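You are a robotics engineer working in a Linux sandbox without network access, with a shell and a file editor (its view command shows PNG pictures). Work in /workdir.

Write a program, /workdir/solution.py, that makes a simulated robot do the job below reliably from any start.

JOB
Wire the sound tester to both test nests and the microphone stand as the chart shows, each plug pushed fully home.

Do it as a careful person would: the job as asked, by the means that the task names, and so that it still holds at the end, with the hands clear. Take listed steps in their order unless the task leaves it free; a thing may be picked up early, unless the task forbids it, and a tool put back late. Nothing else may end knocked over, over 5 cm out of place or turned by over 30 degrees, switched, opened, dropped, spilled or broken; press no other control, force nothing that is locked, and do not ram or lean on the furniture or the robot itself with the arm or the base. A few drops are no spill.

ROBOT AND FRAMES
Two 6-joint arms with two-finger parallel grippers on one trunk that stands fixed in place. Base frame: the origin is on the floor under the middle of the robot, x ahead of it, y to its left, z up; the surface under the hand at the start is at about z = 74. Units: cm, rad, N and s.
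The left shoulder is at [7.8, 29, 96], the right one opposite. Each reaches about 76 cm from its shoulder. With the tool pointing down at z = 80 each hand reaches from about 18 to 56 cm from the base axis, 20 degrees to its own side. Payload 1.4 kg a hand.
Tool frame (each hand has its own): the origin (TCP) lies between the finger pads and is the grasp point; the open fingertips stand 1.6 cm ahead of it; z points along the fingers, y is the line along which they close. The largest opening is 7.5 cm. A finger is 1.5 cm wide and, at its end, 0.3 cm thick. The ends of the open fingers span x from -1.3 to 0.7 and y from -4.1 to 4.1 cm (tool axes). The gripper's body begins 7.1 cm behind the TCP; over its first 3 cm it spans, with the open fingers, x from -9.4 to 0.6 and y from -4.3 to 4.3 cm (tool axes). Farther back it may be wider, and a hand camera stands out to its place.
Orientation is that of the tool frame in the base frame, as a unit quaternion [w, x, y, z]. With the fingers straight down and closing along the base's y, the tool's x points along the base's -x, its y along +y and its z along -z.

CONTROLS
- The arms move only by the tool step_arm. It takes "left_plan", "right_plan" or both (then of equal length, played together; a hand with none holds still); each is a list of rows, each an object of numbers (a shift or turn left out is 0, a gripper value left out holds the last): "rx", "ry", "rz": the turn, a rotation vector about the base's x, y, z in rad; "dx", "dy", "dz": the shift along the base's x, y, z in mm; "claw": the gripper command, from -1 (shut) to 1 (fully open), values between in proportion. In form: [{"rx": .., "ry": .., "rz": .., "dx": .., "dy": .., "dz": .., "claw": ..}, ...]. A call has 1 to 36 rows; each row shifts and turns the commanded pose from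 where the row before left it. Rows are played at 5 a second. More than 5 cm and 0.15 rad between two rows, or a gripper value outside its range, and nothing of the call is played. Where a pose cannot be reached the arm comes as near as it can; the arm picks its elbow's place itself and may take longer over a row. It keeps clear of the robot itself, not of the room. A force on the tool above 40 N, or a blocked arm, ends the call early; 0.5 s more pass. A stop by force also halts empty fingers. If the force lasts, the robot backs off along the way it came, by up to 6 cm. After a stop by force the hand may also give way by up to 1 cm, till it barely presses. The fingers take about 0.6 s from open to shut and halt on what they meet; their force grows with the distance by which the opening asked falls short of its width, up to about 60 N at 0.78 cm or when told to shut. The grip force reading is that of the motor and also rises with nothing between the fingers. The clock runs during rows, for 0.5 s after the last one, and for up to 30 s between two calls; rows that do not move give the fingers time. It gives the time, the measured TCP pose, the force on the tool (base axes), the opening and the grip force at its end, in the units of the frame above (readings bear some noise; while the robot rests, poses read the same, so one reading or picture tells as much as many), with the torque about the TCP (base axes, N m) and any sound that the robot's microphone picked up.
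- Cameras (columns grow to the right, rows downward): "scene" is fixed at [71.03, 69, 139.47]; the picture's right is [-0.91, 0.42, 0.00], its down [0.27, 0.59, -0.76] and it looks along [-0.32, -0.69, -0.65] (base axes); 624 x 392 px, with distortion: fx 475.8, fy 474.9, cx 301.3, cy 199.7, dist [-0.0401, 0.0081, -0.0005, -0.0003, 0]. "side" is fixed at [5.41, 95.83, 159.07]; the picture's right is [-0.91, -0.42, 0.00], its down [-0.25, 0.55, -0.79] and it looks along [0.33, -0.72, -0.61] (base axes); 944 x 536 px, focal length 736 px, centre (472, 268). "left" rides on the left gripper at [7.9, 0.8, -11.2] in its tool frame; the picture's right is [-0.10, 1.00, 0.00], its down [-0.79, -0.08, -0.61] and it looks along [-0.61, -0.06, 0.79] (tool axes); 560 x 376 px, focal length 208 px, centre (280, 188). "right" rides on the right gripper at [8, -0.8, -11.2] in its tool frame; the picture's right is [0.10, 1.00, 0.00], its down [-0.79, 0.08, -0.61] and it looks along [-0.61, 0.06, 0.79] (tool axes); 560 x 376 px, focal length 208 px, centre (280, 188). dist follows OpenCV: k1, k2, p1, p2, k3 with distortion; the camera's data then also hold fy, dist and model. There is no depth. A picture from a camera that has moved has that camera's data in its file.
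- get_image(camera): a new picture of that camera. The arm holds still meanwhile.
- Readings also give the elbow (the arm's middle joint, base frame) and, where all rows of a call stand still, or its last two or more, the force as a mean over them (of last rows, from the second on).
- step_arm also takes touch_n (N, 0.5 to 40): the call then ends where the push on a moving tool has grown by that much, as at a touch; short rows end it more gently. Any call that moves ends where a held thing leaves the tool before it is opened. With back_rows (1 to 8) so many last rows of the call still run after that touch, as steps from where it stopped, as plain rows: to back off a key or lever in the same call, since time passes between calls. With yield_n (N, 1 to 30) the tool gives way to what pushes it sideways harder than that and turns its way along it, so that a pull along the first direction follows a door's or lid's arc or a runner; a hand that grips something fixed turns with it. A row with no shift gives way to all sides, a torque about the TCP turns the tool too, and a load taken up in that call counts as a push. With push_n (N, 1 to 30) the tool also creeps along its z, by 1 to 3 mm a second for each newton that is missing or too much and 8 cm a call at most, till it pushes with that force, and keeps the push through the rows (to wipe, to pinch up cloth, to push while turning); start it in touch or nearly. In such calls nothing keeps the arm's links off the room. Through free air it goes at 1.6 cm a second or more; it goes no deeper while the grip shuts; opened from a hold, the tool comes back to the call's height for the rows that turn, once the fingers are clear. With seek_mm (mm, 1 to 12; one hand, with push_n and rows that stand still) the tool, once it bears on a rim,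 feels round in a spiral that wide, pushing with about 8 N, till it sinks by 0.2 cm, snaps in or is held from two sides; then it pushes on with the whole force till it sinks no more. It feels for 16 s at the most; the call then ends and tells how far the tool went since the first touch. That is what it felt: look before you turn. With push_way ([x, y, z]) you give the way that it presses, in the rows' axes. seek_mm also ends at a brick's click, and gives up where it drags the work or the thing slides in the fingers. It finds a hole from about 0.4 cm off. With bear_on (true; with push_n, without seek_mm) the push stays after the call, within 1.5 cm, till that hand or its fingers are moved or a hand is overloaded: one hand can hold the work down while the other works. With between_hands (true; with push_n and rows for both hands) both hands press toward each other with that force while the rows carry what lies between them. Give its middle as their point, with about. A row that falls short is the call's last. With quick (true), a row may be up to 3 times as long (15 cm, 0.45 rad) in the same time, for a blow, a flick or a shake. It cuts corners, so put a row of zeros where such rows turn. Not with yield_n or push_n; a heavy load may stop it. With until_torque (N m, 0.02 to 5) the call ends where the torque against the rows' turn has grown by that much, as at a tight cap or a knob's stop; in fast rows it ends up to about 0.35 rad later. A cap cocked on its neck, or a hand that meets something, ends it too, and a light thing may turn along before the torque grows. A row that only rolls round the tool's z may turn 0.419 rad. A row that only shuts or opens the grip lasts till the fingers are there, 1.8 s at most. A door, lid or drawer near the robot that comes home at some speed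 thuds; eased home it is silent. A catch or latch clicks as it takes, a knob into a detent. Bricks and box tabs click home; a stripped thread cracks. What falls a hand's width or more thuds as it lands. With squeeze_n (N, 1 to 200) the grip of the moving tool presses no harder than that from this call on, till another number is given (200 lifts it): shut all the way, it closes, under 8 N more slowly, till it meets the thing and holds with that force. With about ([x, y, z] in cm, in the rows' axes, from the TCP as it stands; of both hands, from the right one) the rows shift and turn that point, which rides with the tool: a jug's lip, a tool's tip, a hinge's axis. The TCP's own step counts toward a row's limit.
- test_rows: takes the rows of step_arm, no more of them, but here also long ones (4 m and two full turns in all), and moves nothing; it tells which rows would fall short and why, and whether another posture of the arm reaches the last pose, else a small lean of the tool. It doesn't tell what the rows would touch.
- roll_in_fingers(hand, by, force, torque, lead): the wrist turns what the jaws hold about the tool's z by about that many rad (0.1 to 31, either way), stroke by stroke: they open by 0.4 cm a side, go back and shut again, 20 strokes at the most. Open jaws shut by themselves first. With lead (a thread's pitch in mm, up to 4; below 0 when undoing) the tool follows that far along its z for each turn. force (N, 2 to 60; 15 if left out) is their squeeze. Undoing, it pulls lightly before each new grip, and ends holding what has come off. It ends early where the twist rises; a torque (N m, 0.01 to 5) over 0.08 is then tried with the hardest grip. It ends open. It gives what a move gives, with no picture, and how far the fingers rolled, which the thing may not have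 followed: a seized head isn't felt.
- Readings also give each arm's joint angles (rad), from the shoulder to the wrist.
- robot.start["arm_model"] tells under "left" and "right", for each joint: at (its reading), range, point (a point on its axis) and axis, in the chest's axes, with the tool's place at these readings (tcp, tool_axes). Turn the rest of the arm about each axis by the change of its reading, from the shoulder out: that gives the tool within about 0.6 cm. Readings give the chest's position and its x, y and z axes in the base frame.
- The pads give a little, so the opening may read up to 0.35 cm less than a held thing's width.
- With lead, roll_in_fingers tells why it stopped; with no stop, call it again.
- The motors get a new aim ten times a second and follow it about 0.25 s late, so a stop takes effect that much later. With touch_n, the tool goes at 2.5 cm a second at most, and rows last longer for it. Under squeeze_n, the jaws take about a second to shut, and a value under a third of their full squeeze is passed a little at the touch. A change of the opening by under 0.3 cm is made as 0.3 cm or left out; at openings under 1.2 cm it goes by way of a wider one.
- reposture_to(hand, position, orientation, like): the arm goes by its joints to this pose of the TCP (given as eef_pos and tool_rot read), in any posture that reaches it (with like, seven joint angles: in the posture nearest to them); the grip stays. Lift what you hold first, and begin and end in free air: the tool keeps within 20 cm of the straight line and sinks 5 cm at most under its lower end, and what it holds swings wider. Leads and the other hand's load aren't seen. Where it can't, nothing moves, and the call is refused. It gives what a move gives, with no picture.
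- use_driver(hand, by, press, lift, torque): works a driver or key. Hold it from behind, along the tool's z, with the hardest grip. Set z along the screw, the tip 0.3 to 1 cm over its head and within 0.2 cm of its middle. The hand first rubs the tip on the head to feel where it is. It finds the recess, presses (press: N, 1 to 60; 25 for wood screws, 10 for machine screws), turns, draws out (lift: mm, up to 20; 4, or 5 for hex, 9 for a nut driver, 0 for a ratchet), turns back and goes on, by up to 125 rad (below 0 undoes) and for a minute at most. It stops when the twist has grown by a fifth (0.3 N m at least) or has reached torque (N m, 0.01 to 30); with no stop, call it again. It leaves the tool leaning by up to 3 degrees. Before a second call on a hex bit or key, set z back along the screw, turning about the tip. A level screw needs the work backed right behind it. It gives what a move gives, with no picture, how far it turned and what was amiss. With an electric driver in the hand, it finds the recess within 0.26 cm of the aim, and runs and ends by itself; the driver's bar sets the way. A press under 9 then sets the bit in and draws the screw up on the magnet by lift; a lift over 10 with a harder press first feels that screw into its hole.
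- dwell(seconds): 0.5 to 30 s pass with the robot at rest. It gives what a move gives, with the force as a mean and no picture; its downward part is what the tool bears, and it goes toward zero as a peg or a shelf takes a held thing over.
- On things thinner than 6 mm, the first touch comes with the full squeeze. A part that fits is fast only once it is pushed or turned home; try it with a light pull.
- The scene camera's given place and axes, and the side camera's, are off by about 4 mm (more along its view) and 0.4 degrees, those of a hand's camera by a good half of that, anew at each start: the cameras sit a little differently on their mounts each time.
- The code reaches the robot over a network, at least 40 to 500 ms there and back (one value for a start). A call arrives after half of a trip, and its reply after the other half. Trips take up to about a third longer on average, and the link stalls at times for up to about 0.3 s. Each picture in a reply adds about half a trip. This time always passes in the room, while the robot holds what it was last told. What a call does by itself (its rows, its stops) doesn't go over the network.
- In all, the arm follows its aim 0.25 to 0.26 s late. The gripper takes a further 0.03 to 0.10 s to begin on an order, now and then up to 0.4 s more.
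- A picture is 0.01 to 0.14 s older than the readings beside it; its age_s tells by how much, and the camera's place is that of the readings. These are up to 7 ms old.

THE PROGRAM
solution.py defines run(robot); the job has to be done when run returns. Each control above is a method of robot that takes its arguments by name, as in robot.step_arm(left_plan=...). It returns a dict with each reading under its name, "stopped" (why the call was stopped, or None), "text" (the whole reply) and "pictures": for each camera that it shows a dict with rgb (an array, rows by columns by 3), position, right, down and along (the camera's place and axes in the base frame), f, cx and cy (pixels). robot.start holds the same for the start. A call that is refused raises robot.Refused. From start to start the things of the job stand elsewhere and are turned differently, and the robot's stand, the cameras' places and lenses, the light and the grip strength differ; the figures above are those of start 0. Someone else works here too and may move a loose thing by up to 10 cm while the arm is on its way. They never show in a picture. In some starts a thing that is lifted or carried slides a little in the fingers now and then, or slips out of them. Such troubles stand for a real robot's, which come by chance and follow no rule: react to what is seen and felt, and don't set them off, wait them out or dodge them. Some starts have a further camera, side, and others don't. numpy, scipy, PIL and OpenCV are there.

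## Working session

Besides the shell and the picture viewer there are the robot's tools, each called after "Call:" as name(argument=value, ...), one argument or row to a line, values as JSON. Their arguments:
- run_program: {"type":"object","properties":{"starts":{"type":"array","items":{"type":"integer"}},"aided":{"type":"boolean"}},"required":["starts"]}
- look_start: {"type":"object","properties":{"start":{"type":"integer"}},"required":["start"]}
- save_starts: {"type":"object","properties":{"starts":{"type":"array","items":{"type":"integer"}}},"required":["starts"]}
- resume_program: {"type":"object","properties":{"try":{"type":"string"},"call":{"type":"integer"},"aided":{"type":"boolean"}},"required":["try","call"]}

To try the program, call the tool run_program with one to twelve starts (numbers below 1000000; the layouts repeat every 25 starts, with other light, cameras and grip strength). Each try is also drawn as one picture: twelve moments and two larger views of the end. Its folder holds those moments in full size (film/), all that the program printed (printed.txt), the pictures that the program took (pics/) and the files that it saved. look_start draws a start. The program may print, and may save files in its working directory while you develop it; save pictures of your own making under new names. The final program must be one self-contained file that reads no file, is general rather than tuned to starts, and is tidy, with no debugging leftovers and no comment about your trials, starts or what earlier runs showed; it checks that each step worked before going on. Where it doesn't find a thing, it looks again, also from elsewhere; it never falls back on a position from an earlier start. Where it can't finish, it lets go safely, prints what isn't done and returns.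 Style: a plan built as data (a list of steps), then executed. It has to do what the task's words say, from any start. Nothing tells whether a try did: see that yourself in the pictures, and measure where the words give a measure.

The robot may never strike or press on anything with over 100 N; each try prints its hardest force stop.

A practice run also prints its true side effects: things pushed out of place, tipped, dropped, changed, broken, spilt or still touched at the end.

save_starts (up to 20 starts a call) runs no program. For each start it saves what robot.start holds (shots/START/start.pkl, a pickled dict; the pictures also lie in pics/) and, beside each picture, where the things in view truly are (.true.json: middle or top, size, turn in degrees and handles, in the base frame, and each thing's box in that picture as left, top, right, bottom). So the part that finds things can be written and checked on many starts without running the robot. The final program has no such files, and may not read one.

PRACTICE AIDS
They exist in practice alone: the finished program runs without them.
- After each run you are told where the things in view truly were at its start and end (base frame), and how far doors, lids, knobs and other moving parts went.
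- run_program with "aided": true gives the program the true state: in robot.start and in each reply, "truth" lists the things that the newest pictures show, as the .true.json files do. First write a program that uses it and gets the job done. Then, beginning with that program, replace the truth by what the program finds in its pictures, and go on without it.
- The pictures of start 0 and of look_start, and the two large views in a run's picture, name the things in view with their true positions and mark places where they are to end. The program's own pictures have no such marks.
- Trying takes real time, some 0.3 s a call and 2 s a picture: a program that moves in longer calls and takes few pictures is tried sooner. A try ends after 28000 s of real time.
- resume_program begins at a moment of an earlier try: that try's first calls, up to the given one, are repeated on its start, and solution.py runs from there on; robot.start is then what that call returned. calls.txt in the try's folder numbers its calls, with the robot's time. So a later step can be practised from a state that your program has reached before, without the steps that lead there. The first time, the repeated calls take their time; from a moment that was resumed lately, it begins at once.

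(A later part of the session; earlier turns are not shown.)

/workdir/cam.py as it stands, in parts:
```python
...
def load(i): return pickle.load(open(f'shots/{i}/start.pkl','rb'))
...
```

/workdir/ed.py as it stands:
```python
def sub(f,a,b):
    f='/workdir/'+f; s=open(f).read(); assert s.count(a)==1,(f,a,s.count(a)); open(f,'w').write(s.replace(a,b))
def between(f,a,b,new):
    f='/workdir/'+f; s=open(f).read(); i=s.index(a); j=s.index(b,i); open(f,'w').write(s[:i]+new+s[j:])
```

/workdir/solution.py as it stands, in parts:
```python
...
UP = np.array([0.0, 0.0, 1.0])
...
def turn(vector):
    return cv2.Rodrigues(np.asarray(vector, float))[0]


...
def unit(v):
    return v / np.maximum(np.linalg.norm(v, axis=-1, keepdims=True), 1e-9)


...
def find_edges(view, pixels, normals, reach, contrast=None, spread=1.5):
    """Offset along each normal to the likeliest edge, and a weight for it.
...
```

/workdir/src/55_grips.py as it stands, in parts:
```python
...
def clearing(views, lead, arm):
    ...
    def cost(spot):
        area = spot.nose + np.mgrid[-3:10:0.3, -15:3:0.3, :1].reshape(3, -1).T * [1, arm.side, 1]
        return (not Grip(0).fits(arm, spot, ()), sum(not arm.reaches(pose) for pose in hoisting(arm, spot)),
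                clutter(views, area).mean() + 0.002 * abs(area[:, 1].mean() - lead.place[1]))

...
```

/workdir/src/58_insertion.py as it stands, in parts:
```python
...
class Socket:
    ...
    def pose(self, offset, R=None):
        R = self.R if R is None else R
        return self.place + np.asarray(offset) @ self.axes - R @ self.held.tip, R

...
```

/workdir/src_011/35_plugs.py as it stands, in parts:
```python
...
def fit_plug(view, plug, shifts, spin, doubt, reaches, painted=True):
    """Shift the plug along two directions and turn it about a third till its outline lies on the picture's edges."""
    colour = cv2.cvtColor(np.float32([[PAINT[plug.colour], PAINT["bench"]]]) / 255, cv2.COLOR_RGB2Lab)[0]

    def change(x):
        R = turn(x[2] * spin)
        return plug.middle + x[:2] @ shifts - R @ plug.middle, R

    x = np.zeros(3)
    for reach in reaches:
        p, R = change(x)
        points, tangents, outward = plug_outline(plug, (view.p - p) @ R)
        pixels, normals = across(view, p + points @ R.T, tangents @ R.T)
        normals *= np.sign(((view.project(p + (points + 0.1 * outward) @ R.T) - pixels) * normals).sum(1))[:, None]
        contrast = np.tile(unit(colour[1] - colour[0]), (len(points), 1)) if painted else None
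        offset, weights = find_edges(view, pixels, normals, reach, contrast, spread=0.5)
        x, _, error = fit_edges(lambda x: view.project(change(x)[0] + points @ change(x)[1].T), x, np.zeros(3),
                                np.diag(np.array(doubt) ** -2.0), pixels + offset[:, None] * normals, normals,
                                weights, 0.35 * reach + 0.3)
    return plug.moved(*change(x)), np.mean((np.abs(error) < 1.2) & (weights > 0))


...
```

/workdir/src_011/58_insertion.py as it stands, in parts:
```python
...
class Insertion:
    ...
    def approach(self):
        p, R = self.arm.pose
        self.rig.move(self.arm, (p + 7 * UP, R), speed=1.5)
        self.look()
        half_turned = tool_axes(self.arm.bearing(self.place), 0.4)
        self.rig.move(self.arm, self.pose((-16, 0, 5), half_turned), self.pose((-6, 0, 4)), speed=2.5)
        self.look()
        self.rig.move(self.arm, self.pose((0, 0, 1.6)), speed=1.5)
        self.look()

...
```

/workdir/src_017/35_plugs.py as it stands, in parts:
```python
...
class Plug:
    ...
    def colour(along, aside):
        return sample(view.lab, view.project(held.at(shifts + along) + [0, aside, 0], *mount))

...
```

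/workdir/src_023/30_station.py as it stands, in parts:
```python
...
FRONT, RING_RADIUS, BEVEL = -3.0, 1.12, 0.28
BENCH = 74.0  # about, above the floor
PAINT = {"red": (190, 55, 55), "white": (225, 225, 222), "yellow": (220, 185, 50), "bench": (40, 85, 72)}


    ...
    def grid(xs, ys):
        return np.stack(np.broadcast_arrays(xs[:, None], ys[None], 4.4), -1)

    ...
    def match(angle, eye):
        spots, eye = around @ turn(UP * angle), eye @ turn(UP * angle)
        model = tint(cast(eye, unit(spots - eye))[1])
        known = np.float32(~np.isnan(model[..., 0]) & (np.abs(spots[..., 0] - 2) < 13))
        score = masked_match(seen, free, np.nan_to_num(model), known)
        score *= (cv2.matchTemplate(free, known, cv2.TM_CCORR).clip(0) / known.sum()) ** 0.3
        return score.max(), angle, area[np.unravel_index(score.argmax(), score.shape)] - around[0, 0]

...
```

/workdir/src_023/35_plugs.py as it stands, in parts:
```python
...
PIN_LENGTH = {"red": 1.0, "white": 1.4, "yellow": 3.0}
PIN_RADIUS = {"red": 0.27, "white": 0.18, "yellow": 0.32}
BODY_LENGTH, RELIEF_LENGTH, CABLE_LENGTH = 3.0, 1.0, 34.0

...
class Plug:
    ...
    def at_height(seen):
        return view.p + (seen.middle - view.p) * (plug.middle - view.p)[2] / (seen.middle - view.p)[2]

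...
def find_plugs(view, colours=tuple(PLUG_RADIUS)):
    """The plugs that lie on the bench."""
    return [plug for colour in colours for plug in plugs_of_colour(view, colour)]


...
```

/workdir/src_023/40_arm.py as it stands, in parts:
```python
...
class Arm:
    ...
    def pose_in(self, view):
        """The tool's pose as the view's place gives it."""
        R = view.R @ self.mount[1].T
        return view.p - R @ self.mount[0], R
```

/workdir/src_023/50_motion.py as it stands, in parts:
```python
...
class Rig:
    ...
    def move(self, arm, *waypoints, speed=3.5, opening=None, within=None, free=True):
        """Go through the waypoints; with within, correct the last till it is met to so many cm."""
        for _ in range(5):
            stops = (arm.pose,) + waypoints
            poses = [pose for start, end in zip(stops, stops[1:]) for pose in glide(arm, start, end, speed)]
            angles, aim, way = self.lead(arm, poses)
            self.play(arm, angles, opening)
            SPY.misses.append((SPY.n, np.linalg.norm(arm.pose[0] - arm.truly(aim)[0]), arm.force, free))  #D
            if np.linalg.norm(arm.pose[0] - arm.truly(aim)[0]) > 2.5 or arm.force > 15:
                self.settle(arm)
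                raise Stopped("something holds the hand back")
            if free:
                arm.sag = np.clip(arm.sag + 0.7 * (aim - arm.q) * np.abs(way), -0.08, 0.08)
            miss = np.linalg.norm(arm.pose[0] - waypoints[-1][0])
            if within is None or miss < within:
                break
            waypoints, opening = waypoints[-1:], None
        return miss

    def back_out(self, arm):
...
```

View /workdir/tmp/m.png

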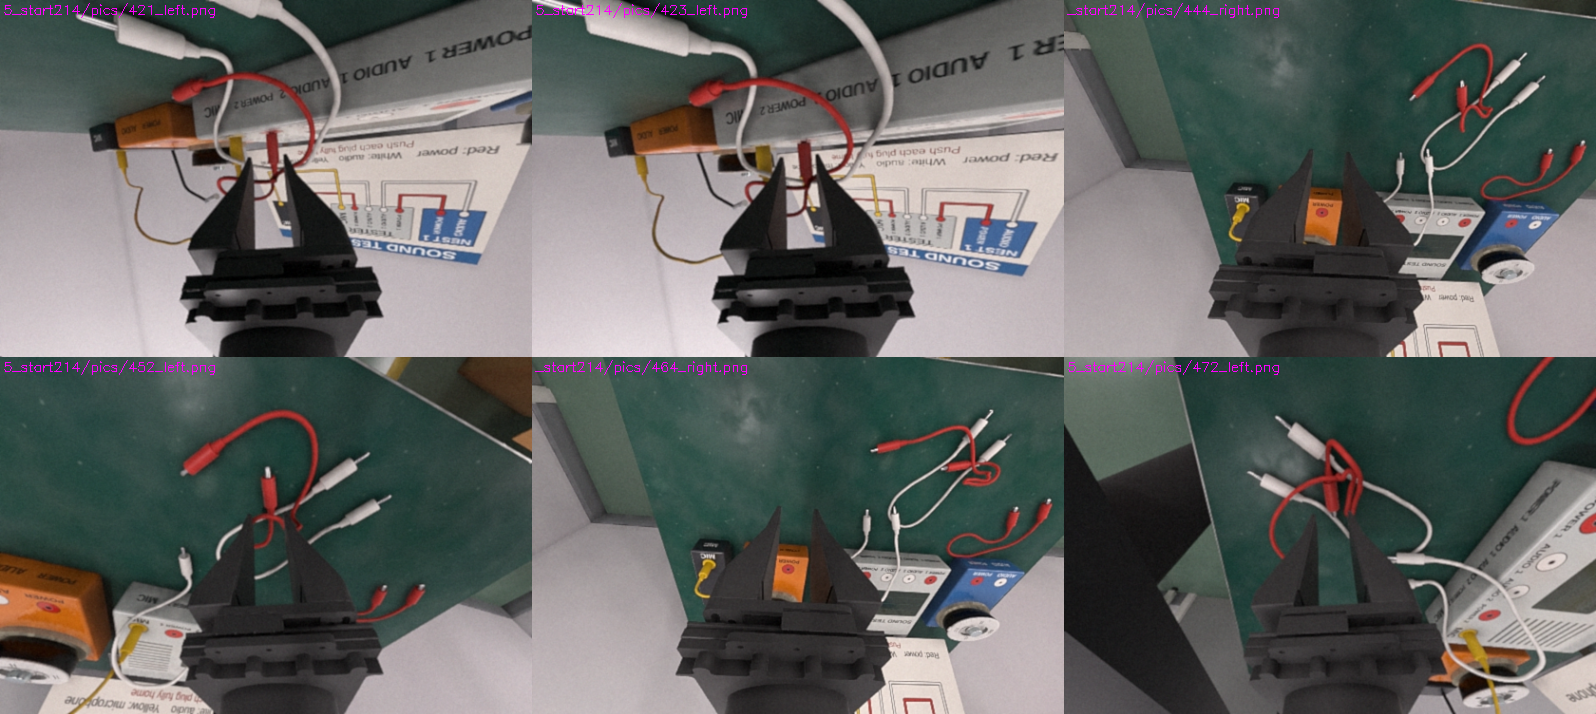

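```bash
cd /workdir; python3 - <<'E'
from ed import *
sub('src/55_grips.py','-15:3:0.3','-11:8:0.3')
E
./mk.sh; python3 - <<'E'
import ast,re,collections
s=open('/workdir/solution.py').read(); t=ast.parse(s)
names=collections.Counter(re.findall(r'[A-Za-z_]\w*',s))
for n in ast.walk(t):
    if isinstance(n,(ast.FunctionDef,ast.ClassDef)) and names[n.name]<2: print('unused def',n.name)
    if isinstance(n,ast.Name) and isinstance(n.ctx,ast.Store) and names[n.id]<2: print('unused name',n.id,n.lineno)
    if isinstance(n,ast.Attribute) and isinstance(n.ctx,ast.Store) and not any(isinstance(m,ast.Attribute) and m.attr==n.attr and isinstance(m.ctx,ast.Load) for m in ast.walk(t)): print('unread attr',n.attr)
    if isinstance(n,ast.FunctionDef):
        used={m.id for m in ast.walk(n) if isinstance(m,ast.Name) and isinstance(m.ctx,ast.Load)}
        for a in n.args.args:
            if a.arg not in used and a.arg!='self': print('unused arg',n.name,a.arg)
        for m in ast.walk(n):
            if isinstance(m,ast.Name) and isinstance(m.ctx,ast.Store) and m.id not in used and m.id!='_': print('unused local',n.name,m.id)
print(max(map(len,s.split('\n'))),sum(len(l)>120 for l in s.split('\n')))
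E
sed -n 60,202p src/30_station.py; awk 'length>120{print FILENAME":"FNR": "$0}' src/*.py | grep -v '#D$'
```

```text
1685 solution.py
unused name PIN_RADIUS 347
129 11
    points, tangents, outward = [], [], []
    for low, high, _ in BODIES.values():
        core = np.array([low, high]) + [[BEVEL], [-BEVEL]]
        for axis, count in enumerate((18, 24, 9)):
            u, v = (axis + 1) % 3, (axis + 2) % 3
            for i, j, t in np.ndindex(2, 2, count):
                point, out = np.zeros((2, 3))
                point[[axis, u, v]] = np.interp(t, (-1, count), core[:, axis]), core[i, u], core[j, v]
                out[[u, v]] = 2 * i - 1, 2 * j - 1
                points.append(point)
                tangents.append(np.eye(3)[axis])
                outward.append(out / np.sqrt(2))
    grazing = unit(np.cross(tangents, np.array(points) - eye))
    lean = (grazing * outward).sum(1, keepdims=True)
    outline = np.abs(lean) > 0.707
    keep = outline[:, 0] | (np.array(outward)[:, 2] > 0)
    trust = list(np.where(outline[:, 0], 0.5, 0.2)[keep])
    points = list((points + BEVEL * np.where(outline, grazing * np.sign(lean), outward))[keep])
    tangents = list(np.array(tangents)[keep])
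    for name in SOCKETS:
        for angle in np.arange(20) * np.pi / 10:
            points.append(socket_place(name) + RING_RADIUS * heading(angle))
            tangents.append(heading(angle + np.pi / 2))
            trust.append(1.0)
    return np.array(points), np.array(tangents), np.array(trust)


def visible_edges(view):
    """The station's edges in sight, with the colour step that each should show."""
    points, tangents, trust = station_edges(view.p)
    rays = points - view.p
    keep = view.sees(points) & (cast(view.p, unit(rays))[0] > np.linalg.norm(rays, axis=1) - 1.0)
    points, tangents, trust = points[keep], tangents[keep], trust[keep]
    if len(points) < 20:
        return None
    pixels, normals = across(view, points, tangents)
    sides = np.stack([cast(view.p, view.rays(pixels + s * normals))[1] for s in (-1.0, 1.0)])
    lab = cv2.cvtColor(np.nan_to_num(sides).astype(np.float32) / 255, cv2.COLOR_RGB2Lab)
    step = lab[1] - lab[0]
    telling = ~np.isnan(sides).any((0, 2)) & (np.linalg.norm(step[:, 1:], axis=1) + 0.5 * abs(step[:, 0]) > 20)
    return points, tangents, trust, unit(step) * telling[:, None]


def aim_by_colour(view, reach):
    """Turn the camera so that the station's painted areas fall where the picture has them."""
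    size = np.array(view.free.shape[::-1]) // 2
    margin = reach // 2
    grid = np.stack(np.meshgrid(*(np.arange(-margin, n + margin) * 2 + 0.5 for n in size)), -1)
    model = tint(cast(view.p, view.rays(grid))[1])
    known = (~np.isnan(model[..., 0])).astype(np.float32)
    free = (cv2.resize(view.free, size, interpolation=cv2.INTER_AREA) > 0.99).astype(np.float32)
    seen = tint(cv2.resize(view.rgb, size, interpolation=cv2.INTER_AREA))
    best = (-np.inf, None)
    for roll in np.arange(-2, 3) * reach * 0.0015:
        spin = cv2.getRotationMatrix2D(tuple(view.K[:2, 2] / 2 + margin), np.degrees(roll), 1)
        a, mask = (cv2.warpAffine(m, spin, known.shape[::-1]) for m in (np.nan_to_num(model), known))
        score = masked_match(a, mask, seen, free)
        row, column = np.unravel_index(score.argmax(), score.shape)
        if score.max() > best[0]:
            best = (score.max(), np.array([-(row - margin) * 2 / view.K[0, 0], (column - margin) * 2 / view.K[0, 0], roll]))
    view.R = view.R @ turn(best[1])
    return best[0]


def masked_match(large, large_mask, small, small_mask):
    """Normalised correlation of two masked colour images at each place of the small one in the large."""
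    def slide(a, b):
        return cv2.matchTemplate(np.float32(a), np.float32(b), cv2.TM_CCORR)
    count = np.maximum(slide(large_mask, small_mask), 1)
    cross = spread_a = spread_b = 0
    for c in range(3):
        a, b = large[..., c] * large_mask, small[..., c] * small_mask
        sum_a, sum_b = slide(a, small_mask), slide(large_mask, b)
        cross = cross + slide(a, b) - sum_a * sum_b / count
        spread_a = spread_a + slide(a * large[..., c], small_mask) - sum_a ** 2 / count
        spread_b = spread_b + slide(large_mask, b * small[..., c]) - sum_b ** 2 / count
    return cross / np.sqrt(np.maximum(spread_a, 1) * np.maximum(spread_b, 1))


def register(view, pivot, covariance, reaches, by_colour=False):
    """Fit the camera's pose to the station's edges.

    Gives the share of edges found, the change (a shift, and a turn about pivot) and its covariance."""
    p0, R0 = view.p, view.R
    if by_colour:
        aim_by_colour(view, 40)
    first_turn = turn_between(R0, view.R)
    x = np.r_[p0 - pivot - turn(first_turn) @ (p0 - pivot), first_turn]

    def pose(x):
        change = turn(x[3:])
        return pivot + x[:3] + change @ (p0 - pivot), change @ R0

    for reach in reaches:
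        edges = visible_edges(view)
        if edges is None:
            return 0.0, x, covariance
        points, tangents, trust, contrast = edges
        pixels, normals = across(view, points, tangents)
        offset, weights = find_edges(view, pixels, normals, reach, contrast)
        x, normal, error = fit_edges(lambda x: view.project(points, *pose(x)), x, np.zeros(6), np.linalg.inv(covariance),
                                     pixels + offset[:, None] * normals, normals, weights * trust,
                                     0.35 * reach + 0.3)
        view.p, view.R = pose(x)
    return np.mean((np.abs(error) < 1.0) & (weights > 0)), x, np.linalg.inv(normal)


def find_station(view):
    """Move a view from the base frame into the station's; gives the base's place and heading there, or None."""
    def grid(xs, ys):
        return np.stack(np.broadcast_arrays(xs[:, None], ys[None], 4.4), -1)

    area, around = grid(np.arange(5, 95, 0.5), np.arange(-80, 80, 0.5)), grid(np.arange(-20, 20, 0.5), np.arange(-44, 44, 0.5))
    area = area + UP * BENCH
    seen, free = tint(sample(view.rgb, view.project(area))), np.float32(view.sees(area))

    def match(angle, eye):
        spots, eye = around @ turn(UP * angle), eye @ turn(UP * angle)
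        model = tint(cast(eye, unit(spots - eye))[1])
        known = np.float32(~np.isnan(model[..., 0]) & (np.abs(spots[..., 0] - 2) < 13))
        score = masked_match(seen, free, np.nan_to_num(model), known)
        score *= (cv2.matchTemplate(free, known, cv2.TM_CCORR).clip(0) / known.sum()) ** 0.3
        return score.max(), angle, area[np.unravel_index(score.argmax(), score.shape)] - around[0, 0]

    p, R, fits = view.p, view.R, []
    rough = max((match(angle, UP * 1000) for angle in (-0.25, 0, 0.25)), key=lambda guess: guess[0])[2]
    guesses = sorted((match(angle, p - rough) for angle in np.radians(np.arange(-24, 25, 3))), key=lambda guess: -guess[0])
    for (_, angle, origin), by_colour in itertools.product(guesses[:3], (False, True)):
        view.p, view.R = (p - origin) @ turn(UP * angle), turn(-UP * angle) @ R
        doubt = np.diag([1.5, 1.5, 0.8, 0.03, 0.03, 0.06]) ** 2
        fits.append((register(view, np.zeros(3), doubt, (8, 5, 3, 2, 2), by_colour)[0], view.p, view.R))
    view.quality, view.p, view.R = max(fits, key=lambda fit: fit[0])
    base = view.R @ R.T
    angle = np.arctan2(base[1, 0], base[0, 0])
    return np.r_[turn(UP * angle) @ (view.p @ base - p), angle] if view.quality > 0.65 else None


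def hole_contrast(view, socket):
    """How much darker than its ring the middle of a socket is: about 1 if it is empty, 0 if a plug covers it."""
    middles = socket_place(socket) + [(x, y, 0) for x, y in itertools.product(np.linspace(-0.2, 0.2, 5), repeat=2)]
    rings = middles[:, None] + 0.65 * np.array([heading(angle) for angle in np.arange(12) * np.pi / 6])
    ring, middle = (np.log(sample(view.rgb, view.project(points))[..., 0] + 15) for points in (rings, middles))
    return float((np.sort(ring)[:, 1] - middle).max() * view.sees(middles).all())
src/30_station.py:119:             best = (score.max(), np.array([-(row - margin) * 2 / view.K[0, 0], (column - margin) * 2 / view.K[0, 0], roll]))
src/30_station.py:160:         x, normal, error = fit_edges(lambda x: view.project(points, *pose(x)), x, np.zeros(6), np.linalg.inv(covariance),
src/30_station.py:172:     area, around = grid(np.arange(5, 95, 0.5), np.arange(-80, 80, 0.5)), grid(np.arange(-20, 20, 0.5), np.arange(-44, 44, 0.5))
src/30_station.py:186:     guesses = sorted((match(angle, p - rough) for angle in np.radians(np.arange(-24, 25, 3))), key=lambda guess: -guess[0])
src/35_plugs.py:126:         offset, weights = find_edges(view, pixels, normals, reach, np.tile(unit(colour[1] - colour[0]), (len(points), 1)), 0.5)
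src/35_plugs.py:137:         x, _, error = fit_edges(place, x, np.zeros(5), np.diag(doubt ** -2.0), pixels, normals, weights, 0.35 * reach + 0.3)
src/35_plugs.py:146:     seen = min(find_plugs(view, [plug.colour]), key=lambda seen: np.linalg.norm(at_height(seen) - plug.middle), default=None)
src/40_arm.py:6: FINGER = np.array([(0.56, 0, 1.6), (-0.5, 0, 1.6), (0.56, 0.3, 1.6), (-0.5, 0.3, 1.6), (0.56, 2.4, -5.2), (0.6, 0, -7.1),
src/40_arm.py:152:         """Place the view by the station in it, and learn the arm's errors from that unless the arm is bent by a load."""
src/50_motion.py:70:             rows += [dict(zip(("dx", "dy", "dz", "rx", "ry", "rz"), (np.r_[10 * shift, spin] / count).tolist()))] * count
src/58_insertion.py:73:         return view, self.arm.pose_in(view) if view.quality > 0.58 else (self.arm.pose[0] + UP * 0.025 * force, self.arm.pose[1])
```

```bash
cd /workdir; grep -n "0\.58\|= self.move\|= self.rig.move\|aim_by_colour" src/*.py | cut -c1-150; python3 - <<'E'
from ed import *
sub('src/35_plugs.py','''"yellow": 0.32}
''','''"yellow": 0.32}  #D
''')
sub('src/30_station.py','''            best = (score.max(), np.array([-(row - margin) * 2 / view.K[0, 0], (column - margin) * 2 / view.K[0, 0], roll]))
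    view.R = view.R @ turn(best[1])
    return best[0]
''','''            best = (score.max(), np.r_[np.array([margin - row, column - margin]) * 2 / view.K[0, 0], roll])
    view.R = view.R @ turn(best[1])
''')
sub('src/30_station.py','''x, np.zeros(6), np.linalg.inv(covariance),
                                     pixels + offset[:, None] * normals, normals, weights * trust,
                                     0.35 * reach + 0.3)''','''x, np.zeros(6),
                                     np.linalg.inv(covariance), pixels + offset[:, None] * normals, normals,
                                     weights * trust, 0.35 * reach + 0.3)''')
sub('src/30_station.py','''    area, around = grid(np.arange(5, 95, 0.5), np.arange(-80, 80, 0.5)), grid(np.arange(-20, 20, 0.5), np.arange(-44, 44, 0.5))
    area = area + UP * BENCH
''','''    area = grid(np.arange(5, 95, 0.5), np.arange(-80, 80, 0.5)) + UP * BENCH
    around = grid(np.arange(-20, 20, 0.5), np.arange(-44, 44, 0.5))
''')
sub('src/30_station.py','''    guesses = sorted((match(angle, p - rough) for angle in np.radians(np.arange(-24, 25, 3))), key=lambda guess: -guess[0])
''','''    guesses = [match(angle, p - rough) for angle in np.radians(np.arange(-24, 25, 3))]
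    guesses.sort(key=lambda guess: -guess[0])
''')
sub('src/35_plugs.py','''        offset, weights = find_edges(view, pixels, normals, reach, np.tile(unit(colour[1] - colour[0]), (len(points), 1)), 0.5)
''','''        contrast = np.tile(unit(colour[1] - colour[0]), (len(points), 1))
        offset, weights = find_edges(view, pixels, normals, reach, contrast, 0.5)
''')
sub('src/35_plugs.py','''pixels, normals, weights, 0.35 * reach + 0.3)''','''pixels, normals, weights,
                                0.35 * reach + 0.3)''')
sub('src/35_plugs.py','''    seen = min(find_plugs(view, [plug.colour]), key=lambda seen: np.linalg.norm(at_height(seen) - plug.middle), default=None)
    if seen is None or np.linalg.norm(at_height(seen) - plug.middle) > 2.0 or seen.way @ plug.way < 0.6:
''','''    def gap(seen):
        return np.linalg.norm(at_height(seen) - plug.middle)

    seen = min(find_plugs(view, [plug.colour]), key=gap, default=None)
    if seen is None or gap(seen) > 2.0 or seen.way @ plug.way < 0.6:
''')
sub('src/40_arm.py','''(-0.5, 0.3, 1.6), (0.56, 2.4, -5.2), (0.6, 0, -7.1),
                   (0.6, 2.5, -7.1), (-8.2, 0, -7.1), (-8.2, 2.5, -7.1), (-2.4, 0.5, -0.5), (-4.1, 1.0, -2.5)])''','''(-0.5, 0.3, 1.6), (0.56, 2.4, -5.2),
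                   (0.6, 0, -7.1), (0.6, 2.5, -7.1), (-8.2, 0, -7.1), (-8.2, 2.5, -7.1),
                   (-2.4, 0.5, -0.5), (-4.1, 1.0, -2.5)])''')
sub('src/40_arm.py','''from that unless the arm is bent by a load."""''','''from that unless a load bends it."""''')
sub('src/50_motion.py','''            rows += [dict(zip(("dx", "dy", "dz", "rx", "ry", "rz"), (np.r_[10 * shift, spin] / count).tolist()))] * count
''','''            step = np.r_[10 * shift, spin] / count
            rows += [dict(zip(("dx", "dy", "dz", "rx", "ry", "rz"), step.tolist()))] * count
''')
sub('src/58_insertion.py','''        return view, self.arm.pose_in(view) if view.quality > 0.58 else (self.arm.pose[0] + UP * 0.025 * force, self.arm.pose[1])
''','''        p, R = self.arm.pose
        return view, self.arm.pose_in(view) if view.quality > PLACED else (p + UP * 0.025 * force, R)
''')
import glob
for f in ('src/40_arm.py','src/60_job.py'):
    s=open(f).read().replace('> 0.58','> PLACED').replace('< 0.58','< PLACED'); open(f,'w').write(s)
sub('src/30_station.py','''BENCH = 74.0  # about, above the floor
''','''BENCH = 74.0  # about, above the floor
PLACED = 0.58  # share of the station's edges that a view has to show where expected, for its pose to be trusted
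''')
E
./mk.sh d; awk 'length>120{print FILENAME":"FNR": "$0}' src/*.py | grep -v '#D$'; python3 -m pyflakes solution.py 2>&1 | head; rm -rf src_026; cp -r src src_026
```

```text
src/30_station.py:103:def aim_by_colour(view, reach):
src/30_station.py:145:        aim_by_colour(view, 40)
src/40_arm.py:165:        if quality < 0.58:
src/58_insertion.py:73:        return view, self.arm.pose_in(view) if view.quality > 0.58 else (self.arm.pose[0] + UP * 0.025 * force, self.arm.pose[1
src/60_job.py:75:        return self.look(arm).quality > 0.58 or self.look_from((-14, y, 17), (0.5,), arm).quality > 0.58
src/60_job.py:123:                empty = [socket for socket in empty if view.quality > 0.58 and hole_contrast(view, socket) > 0.42]
1788 solution.py
python3.13: No module named pyflakes
```

```bash
cd /workdir; python3 - <<'E'
from ed import *
sub('src/50_motion.py','''            miss = np.linalg.norm(arm.pose[0] - waypoints[-1][0])
            if within is None or miss < within:
                break
            waypoints, opening = waypoints[-1:], None
        return miss
''','''            if within is None or np.linalg.norm(arm.pose[0] - waypoints[-1][0]) < within:
                break
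            waypoints, opening = waypoints[-1:], None
''')
E
./mk.sh d; rm -rf src_026; cp -r src src_026; python3 a51.py | head -8; df -h /workdir | tail -1; du -sh runs
```

```text
1786 solution.py
46 928 rol 0.0 F w -22.0,-5.1,-11 0.35 [False, False] true-exp [20.5  5.4  5.5] sight None fit [-20.5  -5.3  -5.5] edges 0.33 like 0.22
46 953 rel 0.0 T w -18.9,-5.8,167 0.37 [False, False] true-exp [20.4  5.5  5.5] sight None fit [-20.3  -5.4  -5.5] edges 0.13 like 0.20
46 978 rel -0.3 T w -19.1,-5.8,167 0.37 [False, False] true-exp [20.6  5.5  5.5] sight None fit [-20.6  -5.4  -5.5] edges 0.20 like 0.11
59 695 rol 0.0 F w -28.7,2.5,16 0.88 [True, True] true-exp [-0.2 -0.2 -0. ] sight None fit [0.2 0.2 0. ] edges 0.00 like 0.02
101 247 rol 0.3 F r -12.5,21.2,1 1.04 [True, True] true-exp [ 0. -0. -0.] sight 1.05 fit [-0.  0.  0.] edges 1.00 like 1.05
101 259 rel 0.6 F r -12.5,21.2,1 1.04 [True, True] true-exp [ 0. -0. -0.] sight 0.94 fit [-0. -0.  0.] edges 1.00 like 0.94
101 271 rel 0.9 F r -12.5,21.2,1 1.05 [True, True] true-exp [ 0. -0. -0.] sight 0.81 fit [-0.1 -0.1  0. ] edges 1.00 like 0.81
109 318 rol 0.0 F w -28.8,2.3,17 0.96 [True, True] true-exp [-0.1 -0.  -0. ] sight None fit [ 0.1  0.  -0. ] edges 0.10 like 0.02
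/dev/vda        252G  4.4G   77G   6% /
2.8G	runs
```

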